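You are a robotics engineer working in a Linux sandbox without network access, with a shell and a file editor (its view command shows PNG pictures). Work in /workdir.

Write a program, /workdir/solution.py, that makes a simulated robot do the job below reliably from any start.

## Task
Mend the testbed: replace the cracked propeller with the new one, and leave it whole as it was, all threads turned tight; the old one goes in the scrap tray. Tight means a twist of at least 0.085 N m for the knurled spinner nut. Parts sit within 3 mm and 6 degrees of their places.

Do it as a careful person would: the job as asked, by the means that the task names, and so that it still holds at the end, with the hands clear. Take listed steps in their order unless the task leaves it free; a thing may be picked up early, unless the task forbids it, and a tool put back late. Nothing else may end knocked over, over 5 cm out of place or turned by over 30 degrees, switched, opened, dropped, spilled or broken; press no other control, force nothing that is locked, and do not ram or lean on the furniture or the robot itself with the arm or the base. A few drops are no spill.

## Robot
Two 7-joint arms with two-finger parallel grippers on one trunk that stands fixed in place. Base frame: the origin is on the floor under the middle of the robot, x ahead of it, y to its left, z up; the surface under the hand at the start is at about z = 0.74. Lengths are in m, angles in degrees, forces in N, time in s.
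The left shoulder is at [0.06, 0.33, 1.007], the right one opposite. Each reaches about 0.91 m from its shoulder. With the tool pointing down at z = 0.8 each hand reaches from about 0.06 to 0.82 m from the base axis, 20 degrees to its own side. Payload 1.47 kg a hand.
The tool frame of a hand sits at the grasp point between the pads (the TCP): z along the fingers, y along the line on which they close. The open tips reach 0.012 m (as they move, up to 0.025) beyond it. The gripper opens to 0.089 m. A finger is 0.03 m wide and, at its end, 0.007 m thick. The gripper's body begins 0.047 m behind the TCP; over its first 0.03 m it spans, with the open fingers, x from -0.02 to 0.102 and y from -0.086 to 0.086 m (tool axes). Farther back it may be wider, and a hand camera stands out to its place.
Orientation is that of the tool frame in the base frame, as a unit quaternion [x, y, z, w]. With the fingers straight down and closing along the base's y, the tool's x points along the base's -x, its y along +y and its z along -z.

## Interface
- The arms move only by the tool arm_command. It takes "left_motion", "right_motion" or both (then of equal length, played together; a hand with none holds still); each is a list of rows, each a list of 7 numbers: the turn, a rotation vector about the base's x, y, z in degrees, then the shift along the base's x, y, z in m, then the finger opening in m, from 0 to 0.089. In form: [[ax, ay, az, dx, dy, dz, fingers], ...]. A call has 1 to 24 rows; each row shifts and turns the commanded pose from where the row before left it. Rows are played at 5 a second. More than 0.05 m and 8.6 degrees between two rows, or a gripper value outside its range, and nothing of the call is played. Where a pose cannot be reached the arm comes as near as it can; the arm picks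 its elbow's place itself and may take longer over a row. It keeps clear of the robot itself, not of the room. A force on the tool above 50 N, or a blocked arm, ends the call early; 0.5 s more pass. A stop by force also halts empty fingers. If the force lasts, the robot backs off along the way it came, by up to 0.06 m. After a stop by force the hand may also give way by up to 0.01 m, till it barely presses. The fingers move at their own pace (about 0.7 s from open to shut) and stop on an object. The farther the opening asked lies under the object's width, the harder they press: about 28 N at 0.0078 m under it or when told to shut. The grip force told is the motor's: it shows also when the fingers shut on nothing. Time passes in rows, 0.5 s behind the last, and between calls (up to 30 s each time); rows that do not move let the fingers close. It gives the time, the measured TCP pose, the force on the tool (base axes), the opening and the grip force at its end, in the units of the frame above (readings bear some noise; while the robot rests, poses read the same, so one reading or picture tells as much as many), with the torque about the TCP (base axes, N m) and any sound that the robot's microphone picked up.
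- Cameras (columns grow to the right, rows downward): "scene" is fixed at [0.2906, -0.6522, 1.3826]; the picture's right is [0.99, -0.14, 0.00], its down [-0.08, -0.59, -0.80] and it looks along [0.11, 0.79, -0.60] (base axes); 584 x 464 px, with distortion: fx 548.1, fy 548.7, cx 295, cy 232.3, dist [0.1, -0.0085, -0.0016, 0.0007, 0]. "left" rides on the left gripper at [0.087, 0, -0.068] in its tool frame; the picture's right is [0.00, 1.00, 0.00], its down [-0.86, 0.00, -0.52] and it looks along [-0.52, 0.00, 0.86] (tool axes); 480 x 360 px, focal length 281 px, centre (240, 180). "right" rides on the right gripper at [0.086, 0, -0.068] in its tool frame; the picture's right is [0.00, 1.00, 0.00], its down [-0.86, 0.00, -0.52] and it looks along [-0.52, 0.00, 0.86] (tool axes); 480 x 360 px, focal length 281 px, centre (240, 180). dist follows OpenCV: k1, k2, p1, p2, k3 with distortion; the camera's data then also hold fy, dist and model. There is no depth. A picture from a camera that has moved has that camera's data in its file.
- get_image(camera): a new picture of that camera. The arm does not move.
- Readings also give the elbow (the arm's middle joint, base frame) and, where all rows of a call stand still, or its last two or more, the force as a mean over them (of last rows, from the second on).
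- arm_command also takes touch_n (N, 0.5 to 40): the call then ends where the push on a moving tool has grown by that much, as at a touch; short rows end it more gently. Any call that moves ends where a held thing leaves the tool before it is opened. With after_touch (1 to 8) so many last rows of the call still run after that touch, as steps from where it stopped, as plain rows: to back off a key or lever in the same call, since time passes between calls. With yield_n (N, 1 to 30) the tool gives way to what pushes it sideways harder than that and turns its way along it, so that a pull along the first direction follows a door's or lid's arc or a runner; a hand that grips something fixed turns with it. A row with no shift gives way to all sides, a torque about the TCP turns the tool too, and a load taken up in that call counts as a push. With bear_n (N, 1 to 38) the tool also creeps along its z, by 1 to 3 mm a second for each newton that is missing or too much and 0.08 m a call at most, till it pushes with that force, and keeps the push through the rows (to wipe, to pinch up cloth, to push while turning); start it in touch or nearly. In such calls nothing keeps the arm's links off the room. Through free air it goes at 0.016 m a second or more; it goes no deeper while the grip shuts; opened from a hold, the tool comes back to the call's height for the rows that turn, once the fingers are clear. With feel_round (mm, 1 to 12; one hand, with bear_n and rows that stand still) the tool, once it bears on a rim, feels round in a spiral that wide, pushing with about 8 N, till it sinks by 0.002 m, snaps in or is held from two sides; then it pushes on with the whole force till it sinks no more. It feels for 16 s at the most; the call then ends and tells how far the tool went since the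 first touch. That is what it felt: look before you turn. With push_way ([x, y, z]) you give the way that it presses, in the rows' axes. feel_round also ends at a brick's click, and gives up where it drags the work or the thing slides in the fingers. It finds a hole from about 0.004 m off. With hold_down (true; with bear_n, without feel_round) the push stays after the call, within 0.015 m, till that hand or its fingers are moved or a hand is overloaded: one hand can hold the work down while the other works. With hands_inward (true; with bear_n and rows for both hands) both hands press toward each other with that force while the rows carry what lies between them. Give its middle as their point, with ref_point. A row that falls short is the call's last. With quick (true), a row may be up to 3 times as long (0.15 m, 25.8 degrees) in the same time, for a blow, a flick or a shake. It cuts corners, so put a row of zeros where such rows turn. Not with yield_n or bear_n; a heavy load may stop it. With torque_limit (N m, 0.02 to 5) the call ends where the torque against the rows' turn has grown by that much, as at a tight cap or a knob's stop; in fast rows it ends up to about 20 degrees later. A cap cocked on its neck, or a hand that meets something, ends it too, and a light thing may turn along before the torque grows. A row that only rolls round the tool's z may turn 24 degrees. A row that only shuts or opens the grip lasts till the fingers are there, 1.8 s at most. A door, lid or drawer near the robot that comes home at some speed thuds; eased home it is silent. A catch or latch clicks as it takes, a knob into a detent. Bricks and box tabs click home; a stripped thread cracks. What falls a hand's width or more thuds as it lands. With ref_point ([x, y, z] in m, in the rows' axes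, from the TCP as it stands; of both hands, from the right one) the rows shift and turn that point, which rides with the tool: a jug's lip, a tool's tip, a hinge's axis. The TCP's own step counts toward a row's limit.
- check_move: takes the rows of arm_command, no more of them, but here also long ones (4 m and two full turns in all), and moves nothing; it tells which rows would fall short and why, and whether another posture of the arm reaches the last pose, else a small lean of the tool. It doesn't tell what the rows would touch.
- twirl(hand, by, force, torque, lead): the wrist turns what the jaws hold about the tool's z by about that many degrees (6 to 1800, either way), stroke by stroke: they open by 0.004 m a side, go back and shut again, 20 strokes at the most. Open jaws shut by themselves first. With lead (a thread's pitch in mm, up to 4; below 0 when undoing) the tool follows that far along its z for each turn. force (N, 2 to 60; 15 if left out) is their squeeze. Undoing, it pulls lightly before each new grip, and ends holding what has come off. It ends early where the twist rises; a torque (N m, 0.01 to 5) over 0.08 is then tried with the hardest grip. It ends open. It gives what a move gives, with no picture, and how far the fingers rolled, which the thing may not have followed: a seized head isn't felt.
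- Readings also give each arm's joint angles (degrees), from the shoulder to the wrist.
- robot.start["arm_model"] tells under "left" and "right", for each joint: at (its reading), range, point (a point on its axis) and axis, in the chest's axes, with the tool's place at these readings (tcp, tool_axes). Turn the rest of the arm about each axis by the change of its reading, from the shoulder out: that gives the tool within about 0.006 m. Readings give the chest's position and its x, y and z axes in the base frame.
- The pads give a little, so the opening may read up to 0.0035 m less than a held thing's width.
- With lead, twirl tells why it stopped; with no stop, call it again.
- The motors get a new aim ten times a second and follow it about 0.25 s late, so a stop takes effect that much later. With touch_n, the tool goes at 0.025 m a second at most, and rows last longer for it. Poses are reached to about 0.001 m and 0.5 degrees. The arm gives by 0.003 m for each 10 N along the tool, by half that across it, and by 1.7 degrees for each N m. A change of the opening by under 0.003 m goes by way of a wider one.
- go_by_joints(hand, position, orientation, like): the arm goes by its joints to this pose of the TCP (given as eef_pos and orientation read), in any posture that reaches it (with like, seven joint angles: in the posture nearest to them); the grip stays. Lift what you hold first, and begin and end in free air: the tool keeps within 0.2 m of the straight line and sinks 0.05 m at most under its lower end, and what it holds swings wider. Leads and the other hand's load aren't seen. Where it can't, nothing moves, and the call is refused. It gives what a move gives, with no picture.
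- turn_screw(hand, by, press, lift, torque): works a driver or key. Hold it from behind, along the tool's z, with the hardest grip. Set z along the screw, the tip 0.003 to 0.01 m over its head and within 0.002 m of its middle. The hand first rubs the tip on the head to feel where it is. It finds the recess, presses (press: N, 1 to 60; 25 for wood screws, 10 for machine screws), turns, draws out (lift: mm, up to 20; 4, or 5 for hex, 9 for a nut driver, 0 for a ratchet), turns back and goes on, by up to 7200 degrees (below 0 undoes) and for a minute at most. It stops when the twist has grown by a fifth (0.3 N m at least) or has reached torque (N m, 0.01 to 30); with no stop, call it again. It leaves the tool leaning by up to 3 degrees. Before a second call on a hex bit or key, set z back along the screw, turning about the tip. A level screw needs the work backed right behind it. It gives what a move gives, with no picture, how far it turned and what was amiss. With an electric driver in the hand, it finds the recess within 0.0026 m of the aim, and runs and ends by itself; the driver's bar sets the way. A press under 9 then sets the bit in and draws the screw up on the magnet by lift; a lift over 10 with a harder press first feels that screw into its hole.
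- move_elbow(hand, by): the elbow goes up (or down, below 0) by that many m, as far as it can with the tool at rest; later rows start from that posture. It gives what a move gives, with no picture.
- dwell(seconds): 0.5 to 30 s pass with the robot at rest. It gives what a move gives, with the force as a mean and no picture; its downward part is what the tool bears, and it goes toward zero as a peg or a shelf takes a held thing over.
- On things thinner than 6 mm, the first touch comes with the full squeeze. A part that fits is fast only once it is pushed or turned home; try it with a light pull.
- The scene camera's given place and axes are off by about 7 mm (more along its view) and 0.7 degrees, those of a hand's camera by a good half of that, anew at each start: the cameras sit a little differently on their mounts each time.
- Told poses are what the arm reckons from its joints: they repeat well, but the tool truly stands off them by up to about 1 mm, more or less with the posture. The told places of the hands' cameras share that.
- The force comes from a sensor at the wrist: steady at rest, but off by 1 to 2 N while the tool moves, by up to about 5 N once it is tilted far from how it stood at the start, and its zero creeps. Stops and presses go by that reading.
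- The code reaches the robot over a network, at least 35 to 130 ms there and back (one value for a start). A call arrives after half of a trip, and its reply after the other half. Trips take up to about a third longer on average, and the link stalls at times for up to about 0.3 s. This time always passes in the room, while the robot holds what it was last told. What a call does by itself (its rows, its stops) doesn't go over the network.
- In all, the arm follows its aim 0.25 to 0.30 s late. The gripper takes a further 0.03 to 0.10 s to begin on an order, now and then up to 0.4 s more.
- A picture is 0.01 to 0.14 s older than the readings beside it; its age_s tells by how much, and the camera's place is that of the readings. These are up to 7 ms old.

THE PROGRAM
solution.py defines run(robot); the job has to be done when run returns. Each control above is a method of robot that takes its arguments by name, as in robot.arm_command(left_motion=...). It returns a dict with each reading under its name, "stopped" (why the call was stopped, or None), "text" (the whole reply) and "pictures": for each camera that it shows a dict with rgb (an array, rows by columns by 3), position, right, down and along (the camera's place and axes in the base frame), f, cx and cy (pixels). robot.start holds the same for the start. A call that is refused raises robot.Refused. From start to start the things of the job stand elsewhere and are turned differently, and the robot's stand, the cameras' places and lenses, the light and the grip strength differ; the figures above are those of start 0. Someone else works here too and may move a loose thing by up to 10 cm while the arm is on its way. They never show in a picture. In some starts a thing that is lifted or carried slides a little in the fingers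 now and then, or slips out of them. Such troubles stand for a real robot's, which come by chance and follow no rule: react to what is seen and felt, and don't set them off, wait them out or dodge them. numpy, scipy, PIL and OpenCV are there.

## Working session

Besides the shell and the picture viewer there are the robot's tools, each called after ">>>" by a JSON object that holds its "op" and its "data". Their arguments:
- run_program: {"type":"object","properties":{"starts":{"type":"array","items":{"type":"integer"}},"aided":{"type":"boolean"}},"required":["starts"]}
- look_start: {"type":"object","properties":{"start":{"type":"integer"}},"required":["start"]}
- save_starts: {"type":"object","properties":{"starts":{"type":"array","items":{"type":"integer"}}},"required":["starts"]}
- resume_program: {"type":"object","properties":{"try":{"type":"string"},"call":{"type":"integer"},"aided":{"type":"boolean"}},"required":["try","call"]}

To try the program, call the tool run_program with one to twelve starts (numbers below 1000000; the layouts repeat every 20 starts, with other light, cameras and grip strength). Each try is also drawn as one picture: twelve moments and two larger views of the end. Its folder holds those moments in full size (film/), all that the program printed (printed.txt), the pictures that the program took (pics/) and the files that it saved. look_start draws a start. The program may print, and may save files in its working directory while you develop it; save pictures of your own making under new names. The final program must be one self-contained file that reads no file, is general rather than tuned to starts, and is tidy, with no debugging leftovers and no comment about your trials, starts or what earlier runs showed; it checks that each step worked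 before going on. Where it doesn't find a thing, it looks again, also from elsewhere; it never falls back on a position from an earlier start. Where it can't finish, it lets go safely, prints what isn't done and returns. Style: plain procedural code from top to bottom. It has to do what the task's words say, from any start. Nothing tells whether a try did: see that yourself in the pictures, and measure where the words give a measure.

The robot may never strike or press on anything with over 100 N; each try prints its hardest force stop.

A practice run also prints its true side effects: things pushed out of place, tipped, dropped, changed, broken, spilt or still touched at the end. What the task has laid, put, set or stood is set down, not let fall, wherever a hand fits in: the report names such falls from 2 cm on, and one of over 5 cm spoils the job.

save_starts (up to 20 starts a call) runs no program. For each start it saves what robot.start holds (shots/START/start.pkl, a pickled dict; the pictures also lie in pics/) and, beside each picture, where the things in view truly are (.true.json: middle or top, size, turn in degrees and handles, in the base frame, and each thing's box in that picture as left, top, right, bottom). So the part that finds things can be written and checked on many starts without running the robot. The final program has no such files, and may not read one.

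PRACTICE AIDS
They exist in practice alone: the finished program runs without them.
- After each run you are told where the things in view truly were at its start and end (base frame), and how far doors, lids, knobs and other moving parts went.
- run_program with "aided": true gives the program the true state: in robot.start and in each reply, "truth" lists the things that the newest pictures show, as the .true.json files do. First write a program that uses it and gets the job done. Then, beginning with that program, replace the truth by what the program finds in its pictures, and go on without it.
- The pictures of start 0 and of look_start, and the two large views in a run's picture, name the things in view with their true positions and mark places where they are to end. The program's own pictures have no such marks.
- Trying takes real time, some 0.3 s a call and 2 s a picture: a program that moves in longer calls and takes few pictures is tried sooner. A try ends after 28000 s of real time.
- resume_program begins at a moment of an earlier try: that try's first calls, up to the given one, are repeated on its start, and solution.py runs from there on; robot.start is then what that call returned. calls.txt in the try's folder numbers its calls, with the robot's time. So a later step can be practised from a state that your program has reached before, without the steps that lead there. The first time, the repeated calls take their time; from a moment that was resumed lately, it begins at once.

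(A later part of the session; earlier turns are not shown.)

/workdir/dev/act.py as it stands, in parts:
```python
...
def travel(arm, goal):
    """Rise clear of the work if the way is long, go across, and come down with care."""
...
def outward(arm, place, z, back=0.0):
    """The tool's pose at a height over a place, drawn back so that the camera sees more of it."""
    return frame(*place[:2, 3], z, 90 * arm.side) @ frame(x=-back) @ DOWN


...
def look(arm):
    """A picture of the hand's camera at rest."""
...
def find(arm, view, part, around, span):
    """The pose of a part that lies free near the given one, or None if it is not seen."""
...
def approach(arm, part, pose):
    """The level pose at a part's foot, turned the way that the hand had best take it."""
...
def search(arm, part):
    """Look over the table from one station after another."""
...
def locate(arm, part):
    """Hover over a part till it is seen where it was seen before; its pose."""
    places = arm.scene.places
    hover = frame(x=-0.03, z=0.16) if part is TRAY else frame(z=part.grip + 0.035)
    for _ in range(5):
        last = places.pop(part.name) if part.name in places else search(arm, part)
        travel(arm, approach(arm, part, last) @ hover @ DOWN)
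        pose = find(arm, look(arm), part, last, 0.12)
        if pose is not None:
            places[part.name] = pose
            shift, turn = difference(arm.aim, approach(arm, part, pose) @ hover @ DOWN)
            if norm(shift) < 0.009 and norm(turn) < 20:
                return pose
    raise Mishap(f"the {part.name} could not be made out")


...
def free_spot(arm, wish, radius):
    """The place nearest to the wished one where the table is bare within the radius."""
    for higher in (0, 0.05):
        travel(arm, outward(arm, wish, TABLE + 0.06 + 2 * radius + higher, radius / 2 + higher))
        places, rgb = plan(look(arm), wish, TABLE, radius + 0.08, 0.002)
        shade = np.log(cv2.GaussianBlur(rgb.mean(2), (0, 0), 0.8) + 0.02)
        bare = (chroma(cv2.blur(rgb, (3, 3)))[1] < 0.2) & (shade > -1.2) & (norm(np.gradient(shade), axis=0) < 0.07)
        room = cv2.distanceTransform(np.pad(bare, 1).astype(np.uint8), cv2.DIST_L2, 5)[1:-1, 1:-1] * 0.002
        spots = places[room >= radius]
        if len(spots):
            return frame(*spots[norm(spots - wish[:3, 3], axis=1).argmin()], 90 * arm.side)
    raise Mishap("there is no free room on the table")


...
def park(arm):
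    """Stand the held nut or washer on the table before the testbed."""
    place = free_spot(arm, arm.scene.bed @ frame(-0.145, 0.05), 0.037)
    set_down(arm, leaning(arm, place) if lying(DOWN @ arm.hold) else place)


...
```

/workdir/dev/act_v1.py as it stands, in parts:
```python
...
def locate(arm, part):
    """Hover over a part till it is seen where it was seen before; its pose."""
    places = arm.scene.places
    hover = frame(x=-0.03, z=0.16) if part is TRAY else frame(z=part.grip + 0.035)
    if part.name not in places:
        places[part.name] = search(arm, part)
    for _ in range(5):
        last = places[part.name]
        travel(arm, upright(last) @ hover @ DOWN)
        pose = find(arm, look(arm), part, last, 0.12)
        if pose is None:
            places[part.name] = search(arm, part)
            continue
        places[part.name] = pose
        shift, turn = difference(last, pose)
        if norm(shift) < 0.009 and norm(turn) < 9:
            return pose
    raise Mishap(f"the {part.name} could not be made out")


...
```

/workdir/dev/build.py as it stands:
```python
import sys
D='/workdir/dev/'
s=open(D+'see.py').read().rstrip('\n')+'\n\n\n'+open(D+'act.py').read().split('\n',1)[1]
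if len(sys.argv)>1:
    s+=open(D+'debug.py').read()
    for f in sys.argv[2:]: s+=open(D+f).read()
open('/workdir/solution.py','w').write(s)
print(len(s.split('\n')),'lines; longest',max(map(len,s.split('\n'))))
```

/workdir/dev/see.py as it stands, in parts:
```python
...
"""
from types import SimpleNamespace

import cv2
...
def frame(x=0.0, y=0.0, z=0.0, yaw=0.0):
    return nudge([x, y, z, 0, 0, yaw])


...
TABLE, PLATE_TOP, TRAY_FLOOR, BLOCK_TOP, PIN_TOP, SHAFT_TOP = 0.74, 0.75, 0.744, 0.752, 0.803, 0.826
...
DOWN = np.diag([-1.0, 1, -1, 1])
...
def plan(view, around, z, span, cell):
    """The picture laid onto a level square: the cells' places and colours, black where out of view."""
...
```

View /workdir/m.png

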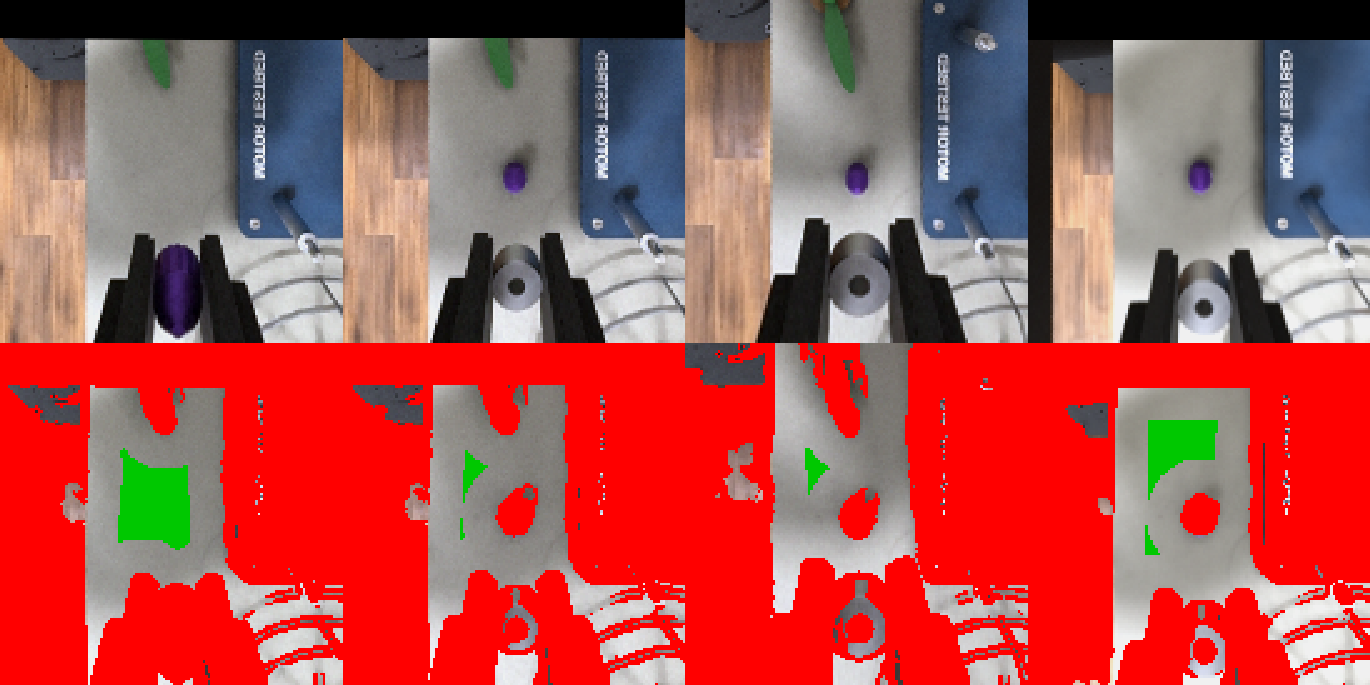

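```bash
cd /workdir/dev; python3 - <<'E'
s=open('act.py').read()
s=s.replace('''    """The place nearest to the wished one where the table is bare within the radius."""
    for higher in (0, 0.05):
        travel(arm, outward(arm, wish, TABLE + 0.06 + 2 * radius + higher, radius / 2 + higher))
        places, rgb = plan(look(arm), wish, TABLE, radius + 0.08, 0.002)
''','''    """The place nearest to the wished one where the table is bare within the radius, or nearly so."""
    for need, back in product((radius, radius - 0.009), (0, -0.06, 0.06)):
        travel(arm, outward(arm, wish, TABLE + 0.06 + 2 * radius, radius / 2 + back))
        places, rgb = plan(look(arm), wish, TABLE, radius + 0.12, 0.002)
''')
s=s.replace("spots = places[room >= radius]","spots = places[room >= need]")
s=s.replace("frame(-0.145, 0.05), 0.037","frame(-0.145, 0.075), 0.037")
s=s.replace('''        last = places.pop(part.name) if part.name in places else search(arm, part)
        travel(arm, approach(arm, part, last) @ hover @ DOWN)
        pose = find(arm, look(arm), part, last, 0.12)
        if pose is not None:
''','''        if part.name not in places:
            places[part.name] = search(arm, part)
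        travel(arm, approach(arm, part, places[part.name]) @ hover @ DOWN)
        pose = find(arm, look(arm), part, places.pop(part.name), 0.12)
        if pose is not None:
''')
open('act.py','w').write(s)
s=open('see.py').read()
s=s.replace("from types import SimpleNamespace\n","from itertools import product\nfrom types import SimpleNamespace\n")
open('see.py','w').write(s)
E
python3 build.py debug
```

```text
983 lines; longest 309
```

>>> {"op": "run_program", "data": {"starts": [17,1,3,5,6,7,8,9], "aided": true}}

```text
start 17: the program ran to its end; ended at 349 s after 120 calls; force stops 0; side effects: none; picture: runs/022_start17/film.png
truly, at the start (base frame, m): new propeller middle [0.346, 0.055, 0.756], turned -103.0 degrees; thick washer middle [0.513, 0.15, 0.815], turned -90.0 degrees; wire guard middle [0.513, 0.15, 0.833], turned -90.0 degrees; knurled spinner nut middle [0.513, 0.15, 0.83], turned -90.0 degrees; cracked propeller middle [0.513, 0.15, 0.806], turned -90.0 degrees; scrap top [0.548, -0.08, 0.744], turned -90.0 degrees; propeller block middle [0.346, 0.055, 0.748], turned -103.0 degrees; scrap tray middle [0.548, -0.08, 0.751], turned -90.0 degrees; motor carton middle [0.438, -0.29, 0.75], turned -84.0 degrees
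truly, at the end (base frame, m): new propeller middle [0.346, 0.055, 0.756], turned -103.0 degrees; thick washer middle [0.337, 0.182, 0.744], turned -90.0 degrees; wire guard middle [0.474, 0.356, 0.781], turned -90.0 degrees; teal mailer left front ear middle [0.371, -0.479, 0.741], turned to -0.0 degrees (shut 90.0, open 0.0); teal mailer front wall middle [0.37, -0.58, 0.741], turned to 0.0 degrees (shut 90.0, open 0.0); teal mailer left outer wall middle [0.449, -0.466, 0.741], turned to -0.0 degrees (shut 90.0, open 0.0); teal mailer left wall top middle [0.449, -0.432, 0.741], turned to -0.0 degrees (shut 90.0, open 0.0); teal mailer left inner wall middle [0.449, -0.399, 0.741], turned to -0.0 degrees (shut 90.0, open 0.0); teal mailer middle [0.449, -0.58, 0.741], turned -90.0 degrees; teal mailer right front ear middle [0.371, -0.681, 0.741], turned to -0.0 degrees (shut 90.0, open 0.0); motor carton middle [0.438, -0.29, 0.75], turned -84.0 degrees; teal mailer left back ear middle [0.527, -0.479, 0.741], turned to 0.0 degrees (shut 90.0, open 0.0); teal mailer back wall middle [0.528, -0.58, 0.741], turned to -0.0 degrees (shut 90.0, open 0.0); teal mailer right outer wall middle [0.449, -0.694, 0.741], turned to -0.0 degrees (shut 90.0, open 0.0)
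truly, parts that move: teal mailer left front ear turns from 90 (shut) to 0 (open) degrees: -0 at the start, -0 to -0 on the way, -0 at the end; teal mailer left outer wall turns from 90 (shut) to 0 (open) degrees: -0 at the start, -0 to -0 on the way, -0 at the end; teal mailer left wall top turns from 90 (shut) to 0 (open) degrees: -0 at the start, -0 to -0 on the way, -0 at the end; teal mailer left inner wall turns from 90 (shut) to 0 (open) degrees: -0 at the start, -0 to -0 on the way, -0 at the end; teal mailer left back ear turns from 90 (shut) to 0 (open) degrees: 0 at the start, 0 to 0 on the way, 0 at the end; teal mailer back wall turns from 90 (shut) to 0 (open) degrees: -0 at the start, -0 to -0 on the way, -0 at the end; teal mailer front wall turns from 90 (shut) to 0 (open) degrees: 0 at the start, 0 to 0 on the way, 0 at the end; teal mailer right front ear turns from 90 (shut) to 0 (open) degrees: -0 at the start, -0 to -0 on the way, -0 at the end
Mishap: the right hand did not get there: out of reach
Mishap: the right hand did not get there: out of reach
Mishap: the right hand did not get there: out of reach
Mishap: the right hand did not get there: out of reach
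Mishap: the right hand did not get there: out of reach
Mishap: the right hand did not get there: out of reach
Stopped: a step failed again and again. Not done: lay the cracked propeller in the tray; fit the new propeller, the washer and the nut; fit the guard.

start 1: the program ran to its end; ended at 925 s after 381 calls; force stops 0; side effects: none; picture: runs/022_start1/film.png
truly, at the start (base frame, m): new propeller middle [0.262, 0.008, 0.756], turned -65.0 degrees; thick washer middle [0.413, 0.15, 0.815], turned -90.0 degrees; wire guard middle [0.413, 0.15, 0.833], turned -90.0 degrees; knurled spinner nut middle [0.413, 0.15, 0.83], turned -90.0 degrees; cracked propeller middle [0.413, 0.15, 0.806], turned -90.0 degrees; scrap top [0.452, -0.017, 0.744], turned 163.0 degrees; scrap tray middle [0.452, -0.017, 0.751], turned 163.0 degrees; testbed leaflet middle [0.699, 0.056, 0.873], turned -82.0 degrees; propeller block middle [0.262, 0.008, 0.748], turned -65.0 degrees
truly, at the end (base frame, m): new propeller middle [0.413, 0.15, 0.806], turned -90.0 degrees; thick washer middle [0.413, 0.15, 0.815], turned -82.0 degrees; wire guard middle [0.412, 0.15, 0.833], turned -90.0 degrees; knurled spinner nut middle [0.413, 0.15, 0.83], turned 24.0 degrees; cracked propeller middle [0.452, -0.017, 0.748], turned -17.0 degrees; scrap top [0.452, -0.017, 0.744], turned 163.0 degrees; teal mailer left front ear middle [0.271, -0.479, 0.741], turned to -0.0 degrees (shut 90.0, open 0.0); teal mailer left outer wall middle [0.349, -0.466, 0.741], turned to -0.0 degrees (shut 90.0, open 0.0); teal mailer left wall top middle [0.349, -0.432, 0.741], turned to -0.0 degrees (shut 90.0, open 0.0); teal mailer front wall middle [0.269, -0.58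, 0.741], turned to 0.0 degrees (shut 90.0, open 0.0); teal mailer left inner wall middle [0.349, -0.399, 0.741], turned to -0.0 degrees (shut 90.0, open 0.0); teal mailer middle [0.349, -0.58, 0.741], turned -90.0 degrees; blue plug middle [0.365, 0.587, 0.746], turned 180.0 degrees; green plug middle [0.31, 0.62, 0.746], turned 180.0 degrees; teal mailer left back ear middle [0.426, -0.479, 0.741], turned to 0.0 degrees (shut 90.0, open 0.0); teal mailer back wall middle [0.428, -0.58, 0.741], turned to -0.0 degrees (shut 90.0, open 0.0)
truly, parts that move: teal mailer left inner wall turns from 90 (shut) to 0 (open) degrees: -0 at the start, -0 to -0 on the way, -0 at the end; teal mailer left front ear turns from 90 (shut) to 0 (open) degrees: -0 at the start, -0 to -0 on the way, -0 at the end; teal mailer left outer wall turns from 90 (shut) to 0 (open) degrees: -0 at the start, -0 to -0 on the way, -0 at the end; teal mailer left wall top turns from 90 (shut) to 0 (open) degrees: -0 at the start, -0 to -0 on the way, -0 at the end; teal mailer front wall turns from 90 (shut) to 0 (open) degrees: 0 at the start, 0 to 0 on the way, 0 at the end; teal mailer left back ear turns from 90 (shut) to 0 (open) degrees: 0 at the start, 0 to 0 on the way, 0 at the end; teal mailer back wall turns from 90 (shut) to 0 (open) degrees: -0 at the start, -0 to -0 on the way, -0 at the end
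Mishap: the washer has slipped out
Mishap: the washer has slipped out
Mishap: the nut has slid in the fingers
Mishap: the nut does not go on
Mishap: the left hand did not get there: out of reach
The testbed is mended.

start 3: the program ran to its end; ended at 726 s after 282 calls; force stops 0; side effects: none; picture: runs/022_start3/film.png
truly, at the start (base frame, m): new propeller middle [0.327, -0.001, 0.756], turned -102.0 degrees; thick washer middle [0.413, 0.2, 0.815], turned -90.0 degrees; wire guard middle [0.413, 0.2, 0.833], turned -90.0 degrees; knurled spinner nut middle [0.413, 0.2, 0.83], turned -90.0 degrees; cracked propeller middle [0.413, 0.2, 0.806], turned -90.0 degrees; scrap top [0.448, -0.03, 0.744], turned -90.0 degrees; scrap tray middle [0.448, -0.03, 0.751], turned -90.0 degrees; propeller block middle [0.327, -0.001, 0.748], turned -102.0 degrees; testbed leaflet middle [0.696, 0.223, 0.873], turned -70.0 degrees; motor carton middle [0.338, -0.24, 0.75], turned -84.0 degrees
truly, at the end (base frame, m): new propeller middle [0.413, 0.2, 0.806], turned -89.0 degrees; thick washer middle [0.413, 0.2, 0.815], turned -112.0 degrees; wire guard middle [0.413, 0.2, 0.833], turned -90.0 degrees; knurled spinner nut middle [0.413, 0.2, 0.83], turned 112.0 degrees; cracked propeller middle [0.447, -0.03, 0.748], turned -90.0 degrees; scrap top [0.448, -0.03, 0.744], turned -90.0 degrees; teal mailer left front ear middle [0.271, -0.429, 0.741], turned to -0.0 degrees (shut 90.0, open 0.0); teal mailer front wall middle [0.27, -0.53, 0.741], turned to 0.0 degrees (shut 90.0, open 0.0); teal mailer middle [0.349, -0.53, 0.741], turned -90.0 degrees; teal mailer left outer wall middle [0.349, -0.416, 0.741], turned to -0.0 degrees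 (shut 90.0, open 0.0); teal mailer left wall top middle [0.349, -0.382, 0.741], turned to -0.0 degrees (shut 90.0, open 0.0); teal mailer left inner wall middle [0.349, -0.349, 0.741], turned to -0.0 degrees (shut 90.0, open 0.0); teal mailer right front ear middle [0.271, -0.631, 0.741], turned to -0.0 degrees (shut 90.0, open 0.0); teal mailer left back ear middle [0.427, -0.429, 0.741], turned to 0.0 degrees (shut 90.0, open 0.0); teal mailer back wall middle [0.428, -0.53, 0.741], turned to -0.0 degrees (shut 90.0, open 0.0); teal mailer right outer wall middle [0.349, -0.644, 0.741], turned to -0.0 degrees (shut 90.0, open 0.0)
truly, parts that move: teal mailer front wall turns from 90 (shut) to 0 (open) degrees: 0 at the start, 0 to 0 on the way, 0 at the end; teal mailer left front ear turns from 90 (shut) to 0 (open) degrees: -0 at the start, -0 to -0 on the way, -0 at the end; teal mailer left outer wall turns from 90 (shut) to 0 (open) degrees: -0 at the start, -0 to -0 on the way, -0 at the end; teal mailer left wall top turns from 90 (shut) to 0 (open) degrees: -0 at the start, -0 to -0 on the way, -0 at the end; teal mailer left inner wall turns from 90 (shut) to 0 (open) degrees: -0 at the start, -0 to -0 on the way, -0 at the end; teal mailer left back ear turns from 90 (shut) to 0 (open) degrees: 0 at the start, 0 to 0 on the way, 0 at the end; teal mailer back wall turns from 90 (shut) to 0 (open) degrees: -0 at the start, -0 to -0 on the way, -0 at the end; teal mailer right outer wall turns from 90 (shut) to 0 (open) degrees: -0 at the start, -0 to -0 on the way, -0 at the end
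The testbed is mended.

start 5: the program ran to its end; ended at 747 s after 294 calls; force stops 0; side effects: none; picture: runs/022_start5/film.png
truly, at the start (base frame, m): new propeller middle [0.396, -0.169, 0.756], turned -123.0 degrees; thick washer middle [0.513, 0.05, 0.815], turned -90.0 degrees; wire guard middle [0.513, 0.05, 0.833], turned -90.0 degrees; knurled spinner nut middle [0.513, 0.05, 0.83], turned -90.0 degrees; cracked propeller middle [0.513, 0.05, 0.806], turned -90.0 degrees; scrap top [0.548, -0.18, 0.744], turned -90.0 degrees; propeller block middle [0.396, -0.169, 0.748], turned -123.0 degrees; scrap tray middle [0.548, -0.18, 0.751], turned -90.0 degrees; motor carton middle [0.438, -0.39, 0.75], turned -84.0 degrees; teal mailer left inner wall middle [0.449, -0.499, 0.741], turned to -0.0 degrees (shut 90.0, open 0.0)
truly, at the end (base frame, m): new propeller middle [0.513, 0.05, 0.806], turned -90.0 degrees; thick washer middle [0.513, 0.05, 0.815], turned -90.0 degrees; wire guard middle [0.513, 0.05, 0.833], turned -90.0 degrees; knurled spinner nut middle [0.513, 0.05, 0.83], turned 112.0 degrees; cracked propeller middle [0.548, -0.179, 0.748], turned -90.0 degrees; scrap top [0.548, -0.18, 0.744], turned -90.0 degrees; teal mailer left front ear middle [0.371, -0.579, 0.741], turned to -0.0 degrees (shut 90.0, open 0.0); motor carton middle [0.438, -0.39, 0.75], turned -84.0 degrees; teal mailer left inner wall middle [0.449, -0.499, 0.741], turned to -0.0 degrees (shut 90.0, open 0.0); teal mailer left wall top middle [0.449, -0.532, 0.741], turned to -0.0 degrees (shut 90.0, open 0.0); teal mailer left outer wall middle [0.449, -0.566, 0.741], turned to -0.0 degrees (shut 90.0, open 0.0); teal mailer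 front wall middle [0.37, -0.68, 0.741], turned to 0.0 degrees (shut 90.0, open 0.0); teal mailer middle [0.449, -0.68, 0.741], turned -90.0 degrees; teal mailer left back ear middle [0.527, -0.579, 0.741], turned to 0.0 degrees (shut 90.0, open 0.0)
truly, parts that move: teal mailer left inner wall turns from 90 (shut) to 0 (open) degrees: -0 at the start, -0 to -0 on the way, -0 at the end; teal mailer left wall top turns from 90 (shut) to 0 (open) degrees: -0 at the start, -0 to -0 on the way, -0 at the end; teal mailer left outer wall turns from 90 (shut) to 0 (open) degrees: -0 at the start, -0 to -0 on the way, -0 at the end; teal mailer left back ear turns from 90 (shut) to 0 (open) degrees: 0 at the start, 0 to 0 on the way, 0 at the end; teal mailer left front ear turns from 90 (shut) to 0 (open) degrees: -0 at the start, -0 to -0 on the way, -0 at the end; teal mailer front wall turns from 90 (shut) to 0 (open) degrees: 0 at the start, 0 to 0 on the way, 0 at the end
Mishap: the guard has missed its pins
The testbed is mended.

start 6: the program ran to its end; ended at 347 s after 120 calls; force stops 0; side effects: none; picture: runs/022_start6/film.png
truly, at the start (base frame, m): new propeller middle [0.377, -0.058, 0.756], turned -110.0 degrees; thick washer middle [0.513, 0.15, 0.815], turned -90.0 degrees; wire guard middle [0.513, 0.15, 0.833], turned -90.0 degrees; knurled spinner nut middle [0.513, 0.15, 0.83], turned -90.0 degrees; cracked propeller middle [0.513, 0.15, 0.806], turned -90.0 degrees; scrap top [0.548, -0.08, 0.744], turned -90.0 degrees; propeller block middle [0.377, -0.058, 0.748], turned -110.0 degrees; scrap tray middle [0.548, -0.08, 0.751], turned -90.0 degrees; motor carton middle [0.438, -0.29, 0.75], turned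 -84.0 degrees
truly, at the end (base frame, m): new propeller middle [0.377, -0.058, 0.756], turned -110.0 degrees; thick washer middle [0.356, 0.174, 0.744], turned -90.0 degrees; wire guard middle [0.473, 0.355, 0.781], turned -90.0 degrees; knurled spinner nut middle [0.367, 0.226, 0.751], turned 112.0 degrees; teal mailer left front ear middle [0.371, -0.479, 0.741], turned to -0.0 degrees (shut 90.0, open 0.0); teal mailer front wall middle [0.37, -0.58, 0.741], turned to 0.0 degrees (shut 90.0, open 0.0); teal mailer left outer wall middle [0.449, -0.466, 0.741], turned to -0.0 degrees (shut 90.0, open 0.0); teal mailer middle [0.449, -0.58, 0.741], turned -90.0 degrees; teal mailer right front ear middle [0.371, -0.681, 0.741], turned to -0.0 degrees (shut 90.0, open 0.0); motor carton middle [0.438, -0.29, 0.75], turned -84.0 degrees; teal mailer back wall middle [0.528, -0.58, 0.741], turned to -0.0 degrees (shut 90.0, open 0.0); teal mailer right outer wall middle [0.449, -0.694, 0.741], turned to -0.0 degrees (shut 90.0, open 0.0)
truly, parts that move: teal mailer left front ear turns from 90 (shut) to 0 (open) degrees: -0 at the start, -0 to -0 on the way, -0 at the end; teal mailer left outer wall turns from 90 (shut) to 0 (open) degrees: -0 at the start, -0 to -0 on the way, -0 at the end; teal mailer left wall top turns from 90 (shut) to 0 (open) degrees: -0 at the start, -0 to -0 on the way, -0 at the end; teal mailer left inner wall turns from 90 (shut) to 0 (open) degrees: -0 at the start, -0 to -0 on the way, -0 at the end; teal mailer left back ear turns from 90 (shut) to 0 (open) degrees: 0 at the start, 0 to 0 on the way, 0 at the end; teal mailer back wall turns from 90 (shut) to 0 (open) degrees: -0 at the start, -0 to -0 on the way, -0 at the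 end; teal mailer front wall turns from 90 (shut) to 0 (open) degrees: 0 at the start, 0 to 0 on the way, 0 at the end; teal mailer right front ear turns from 90 (shut) to 0 (open) degrees: -0 at the start, -0 to -0 on the way, -0 at the end
Mishap: the right hand did not get there: out of reach
Mishap: the right hand did not get there: out of reach
Mishap: the right hand did not get there: out of reach
Mishap: the right hand did not get there: out of reach
Mishap: the right hand did not get there: out of reach
Mishap: the right hand did not get there: out of reach
Stopped: a step failed again and again. Not done: lay the cracked propeller in the tray; fit the new propeller, the washer and the nut; fit the guard.

start 7: the program ran to its end; ended at 317 s after 103 calls; force stops 0; side effects: none; picture: runs/022_start7/film.png
truly, at the start (base frame, m): new propeller middle [0.257, -0.208, 0.756], turned -98.0 degrees; thick washer middle [0.413, 0.0, 0.815], turned -90.0 degrees; wire guard middle [0.413, 0.0, 0.833], turned -90.0 degrees; knurled spinner nut middle [0.413, 0.0, 0.83], turned -90.0 degrees; cracked propeller middle [0.413, 0.0, 0.806], turned -90.0 degrees; scrap top [0.404, -0.219, 0.744], turned -99.0 degrees; scrap tray middle [0.404, -0.219, 0.751], turned -99.0 degrees; propeller block middle [0.257, -0.208, 0.748], turned -98.0 degrees
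truly, at the end (base frame, m): new propeller middle [0.257, -0.208, 0.756], turned -98.0 degrees; thick washer middle [0.413, 0.0, 0.815], turned -90.0 degrees; wire guard middle [0.372, 0.204, 0.781], turned -90.0 degrees; knurled spinner nut middle [0.266, 0.074, 0.751], turned 112.0 degrees; cracked propeller middle [0.413, 0.0, 0.806], turned -90.0 degrees; scrap top [0.404, -0.219, 0.744], turned -99.0 degrees; green plug middle [0.31, 0.47, 0.746], turned 180.0 degrees; motor carton middle [0.338, -0.44, 0.75], turned -84.0 degrees; blue plug middle [0.365, 0.437, 0.746], turned 180.0 degrees; teal mailer left inner wall middle [0.349, -0.549, 0.741], turned to -0.0 degrees (shut 90.0, open 0.0); teal mailer left wall top middle [0.349, -0.582, 0.741], turned to -0.0 degrees (shut 90.0, open 0.0); teal mailer left front ear middle [0.271, -0.629, 0.741], turned to -0.0 degrees (shut 90.0, open 0.0); teal mailer left outer wall middle [0.349, -0.616, 0.741], turned to -0.0 degrees (shut 90.0, open 0.0); teal mailer left back ear middle [0.426, -0.629, 0.741], turned to 0.0 degrees (shut 90.0, open 0.0); teal mailer front wall middle [0.269, -0.73, 0.741], turned to 0.0 degrees (shut 90.0, open 0.0); teal mailer middle [0.349, -0.73, 0.741], turned -90.0 degrees
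truly, parts that move: teal mailer left inner wall turns from 90 (shut) to 0 (open) degrees: -0 at the start, -0 to -0 on the way, -0 at the end; teal mailer left wall top turns from 90 (shut) to 0 (open) degrees: -0 at the start, -0 to -0 on the way, -0 at the end; teal mailer left front ear turns from 90 (shut) to 0 (open) degrees: -0 at the start, -0 to -0 on the way, -0 at the end; teal mailer left outer wall turns from 90 (shut) to 0 (open) degrees: -0 at the start, -0 to -0 on the way, -0 at the end; teal mailer left back ear turns from 90 (shut) to 0 (open) degrees: 0 at the start, 0 to 0 on the way, 0 at the end; teal mailer front wall turns from 90 (shut) to 0 (open) degrees: 0 at the start, 0 to 0 on the way, 0 at the end; teal mailer left lid wing turns from 90 (shut) to 0 (open) degrees: 0 at the start, 0 to 0 on the way, 0 at the end
Mishap: the left hand did not get there: out of reach
Mishap: the left hand did not get there: out of reach
Mishap: the left hand did not get there: out of reach
Mishap: the left hand did not get there: out of reach
Mishap: the left hand did not get there: out of reach
Mishap: the left hand did not get there: out of reach
Stopped: a step failed again and again. Not done: take off guard, nut and washer; lay the cracked propeller in the tray; fit the new propeller, the washer and the nut; fit the guard.

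start 8: the program ran to its end; ended at 552 s after 260 calls; force stops 0; side effects: none; picture: runs/022_start8/film.png
truly, at the start (base frame, m): new propeller middle [0.356, -0.112, 0.756], turned -74.0 degrees; thick washer middle [0.413, 0.1, 0.815], turned -90.0 degrees; wire guard middle [0.413, 0.1, 0.833], turned -90.0 degrees; knurled spinner nut middle [0.413, 0.1, 0.83], turned -90.0 degrees; cracked propeller middle [0.413, 0.1, 0.806], turned -90.0 degrees; scrap top [0.448, -0.13, 0.744], turned -90.0 degrees; scrap tray middle [0.448, -0.13, 0.751], turned -90.0 degrees; propeller block middle [0.356, -0.112, 0.748], turned -74.0 degrees; motor carton middle [0.338, -0.34, 0.75], turned -84.0 degrees; testbed leaflet middle [0.728, 0.108, 0.873], turned -79.0 degrees
truly, at the end (base frame, m): new propeller middle [0.413, 0.1, 0.806], turned -90.0 degrees; thick washer middle [0.413, 0.101, 0.815], turned -89.0 degrees; wire guard middle [0.374, 0.305, 0.781], turned -90.0 degrees; knurled spinner nut middle [0.309, 0.224, 0.749], turned 94.0 degrees; cracked propeller middle [0.448, -0.129, 0.748], turned -96.0 degrees; scrap top [0.448, -0.13, 0.744], turned -90.0 degrees; teal mailer left front ear middle [0.271, -0.529, 0.741], turned to -0.0 degrees (shut 90.0, open 0.0); teal mailer left wall top middle [0.349, -0.482, 0.741], turned to -0.0 degrees (shut 90.0, open 0.0); teal mailer left inner wall middle [0.349, -0.449, 0.741], turned to -0.0 degrees (shut 90.0, open 0.0); green plug middle [0.31, 0.57, 0.746], turned -180.0 degrees; teal mailer left outer wall middle [0.349, -0.516, 0.741], turned to -0.0 degrees (shut 90.0, open 0.0); blue plug middle [0.365, 0.537, 0.746], turned -180.0 degrees; teal mailer front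 wall middle [0.27, -0.63, 0.741], turned to 0.0 degrees (shut 90.0, open 0.0); teal mailer left back ear middle [0.427, -0.529, 0.741], turned to 0.0 degrees (shut 90.0, open 0.0); red plug middle [0.42, 0.582, 0.746], turned -180.0 degrees; teal mailer middle [0.349, -0.63, 0.741], turned -90.0 degrees
truly, parts that move: teal mailer left inner wall turns from 90 (shut) to 0 (open) degrees: -0 at the start, -0 to -0 on the way, -0 at the end; teal mailer left lid wing turns from 90 (shut) to 0 (open) degrees: 0 at the start, 0 to 0 on the way, 0 at the end; teal mailer left front ear turns from 90 (shut) to 0 (open) degrees: -0 at the start, -0 to -0 on the way, -0 at the end; teal mailer left wall top turns from 90 (shut) to 0 (open) degrees: -0 at the start, -0 to -0 on the way, -0 at the end; teal mailer left outer wall turns from 90 (shut) to 0 (open) degrees: -0 at the start, -0 to -0 on the way, -0 at the end; teal mailer front wall turns from 90 (shut) to 0 (open) degrees: 0 at the start, 0 to 0 on the way, 0 at the end; teal mailer left back ear turns from 90 (shut) to 0 (open) degrees: 0 at the start, 0 to 0 on the way, 0 at the end
Mishap: the nut has slipped out
Mishap: the left hand met something on its way
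Mishap: the left hand met something on its way
Mishap: the left hand met something on its way
Mishap: the left hand met something on its way
Mishap: the left hand met something on its way
Stopped: a step failed again and again. Not done: fit the new propeller, the washer and the nut; fit the guard.

start 9: the program ran to its end; ended at 756 s after 287 calls; force stops 0; side effects: none; picture: runs/022_start9/film.png
truly, at the start (base frame, m): new propeller middle [0.436, -0.151, 0.756], turned -110.0 degrees; thick washer middle [0.513, 0.1, 0.815], turned -90.0 degrees; wire guard middle [0.513, 0.1, 0.833], turned -90.0 degrees; knurled spinner nut middle [0.513, 0.1, 0.83], turned -90.0 degrees; cracked propeller middle [0.513, 0.1, 0.806], turned -90.0 degrees; scrap top [0.548, -0.13, 0.744], turned -90.0 degrees; propeller block middle [0.436, -0.151, 0.748], turned -110.0 degrees; scrap tray middle [0.548, -0.13, 0.751], turned -90.0 degrees
truly, at the end (base frame, m): new propeller middle [0.513, 0.101, 0.806], turned -90.0 degrees; thick washer middle [0.513, 0.101, 0.815], turned -90.0 degrees; wire guard middle [0.512, 0.101, 0.833], turned -90.0 degrees; knurled spinner nut middle [0.513, 0.1, 0.83], turned 113.0 degrees; teal mailer left front ear middle [0.371, -0.529, 0.741], turned to -0.0 degrees (shut 90.0, open 0.0); teal mailer left wall top middle [0.449, -0.482, 0.741], turned to -0.0 degrees (shut 90.0, open 0.0); teal mailer left outer wall middle [0.449, -0.516, 0.741], turned to -0.0 degrees (shut 90.0, open 0.0); teal mailer front wall middle [0.37, -0.63, 0.741], turned to 0.0 degrees (shut 90.0, open 0.0); teal mailer middle [0.449, -0.63, 0.741], turned -90.0 degrees; teal mailer right front ear middle [0.371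, -0.731, 0.741], turned to -0.0 degrees (shut 90.0, open 0.0); teal mailer back wall middle [0.528, -0.63, 0.741], turned to -0.0 degrees (shut 90.0, open 0.0)
truly, parts that move: teal mailer left front ear turns from 90 (shut) to 0 (open) degrees: -0 at the start, -0 to -0 on the way, -0 at the end; teal mailer left wall top turns from 90 (shut) to 0 (open) degrees: -0 at the start, -0 to -0 on the way, -0 at the end; teal mailer left inner wall turns from 90 (shut) to 0 (open) degrees: -0 at the start, -0 to -0 on the way, -0 at the end; teal mailer left outer wall turns from 90 (shut) to 0 (open) degrees: -0 at the start, -0 to -0 on the way, -0 at the end; teal mailer left back ear turns from 90 (shut) to 0 (open) degrees: 0 at the start, 0 to 0 on the way, 0 at the end; teal mailer back wall turns from 90 (shut) to 0 (open) degrees: -0 at the start, -0 to -0 on the way, -0 at the end; teal mailer front wall turns from 90 (shut) to 0 (open) degrees: 0 at the start, 0 to 0 on the way, 0 at the end; teal mailer right front ear turns from 90 (shut) to 0 (open) degrees: -0 at the start, -0 to -0 on the way, -0 at the end
The testbed is mended.
```

```bash
cd /workdir; for s in 17 6 7; do echo == $s; grep -n -B6 -m1 Mishap runs/022_start$s/out.txt | cut -c1-220; done; ls runs/022_start17 | head -8; sed -n 95,106p runs/022_start17/calls.txt | cut -c1-400
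```

```text
== 17
36- 290.5 #87 set_down left 
37- 301.2    #92 arm_command [0.3365, 0.1828, 0.7664] w 0.018 F [-0.3, -0.3, 0.1] ['stopped in row 11 (left hand): touch'] 
38- 304.2    find v096 washer (0.3368 0.1826 0.7400 y90.0 t0.0) err [-0.2  0.6  0. ] y0.0 q 0.98 0.1s
39- 304.2 #96 withdraw left
40- 309.2 #98 calibrate right
41- 313.7    #99 arm_command [0.5079, 0.1792, 1.0023] w 0.0888 F [0.8, -0.6, -0.3] ['right hand out of reach, approached as far as the arm can: row 18 (row 18: the arm is stretched; short by 0.012 m and 1.0 degrees)'] 
42: 313.7 PRINT Mishap: the right hand did not get there: out of reach
== 6
36- 288.8 #87 set_down left 
37- 298.8    #92 arm_command [0.3568, 0.1741, 0.7673] w 0.018 F [-0.4, 0.1, 0.4] ['stopped in row 10 (left hand): touch'] 
38- 301.7    find v096 washer (0.3568 0.1740 0.7400 y90.0 t0.0) err [ 0.8 -0.   0. ] y0.0 q 0.98 0.1s
39- 301.7 #96 withdraw left
40- 307.4 #98 calibrate right
41- 311.8    #99 arm_command [0.5103, 0.1783, 1.0018] w 0.0889 F [0.5, -0.5, -0.5] ['right hand out of reach, approached as far as the arm can: row 18 (row 18: the arm is stretched; short by 0.011 m and 1.0 degrees)'] 
42: 311.8 PRINT Mishap: the right hand did not get there: out of reach
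== 7
30- 264.2 #72 grasp left washer
31- 272.7    axis v077 (0.4132 -0.0002 0.7400 y0.1 t0.0) q 0.51
32- 272.7    find v077 washer None q 0.00 0.5s
33- 272.7 #77 search left washer
34- 277.8    find v081 washer (0.1079 0.3377 0.7490 y139.0 t90.0) err [-305.1  337.7  -62. ] y0.0 q 0.66 0.8s
35- 280.7    #82 arm_command [0.1668, 0.2719, 0.9434] w 0.0316 F [0.2, -0.4, 0.2] ["left hand out of reach, approached as far as the arm can: row 7 (row 7: the arm would meet the robot's body; short by 0.003 m and 0.0 de
36: 280.7 PRINT Mishap: the left hand did not get there: out of reach
calls.txt
film
film.png
out.txt
pics
printed.txt
solution.py
v004.pkl
95 304.2 s dwell
96 304.4 s get_image
97 306.8 s arm_command
98 309.2 s arm_command
99 313.7 s arm_command
100 316.4 s dwell
101 317.2 s arm_command
102 318.1 s arm_command
103 320.8 s dwell
104 321.6 s arm_command
105 322.5 s arm_command
106 325.1 s dwell
```

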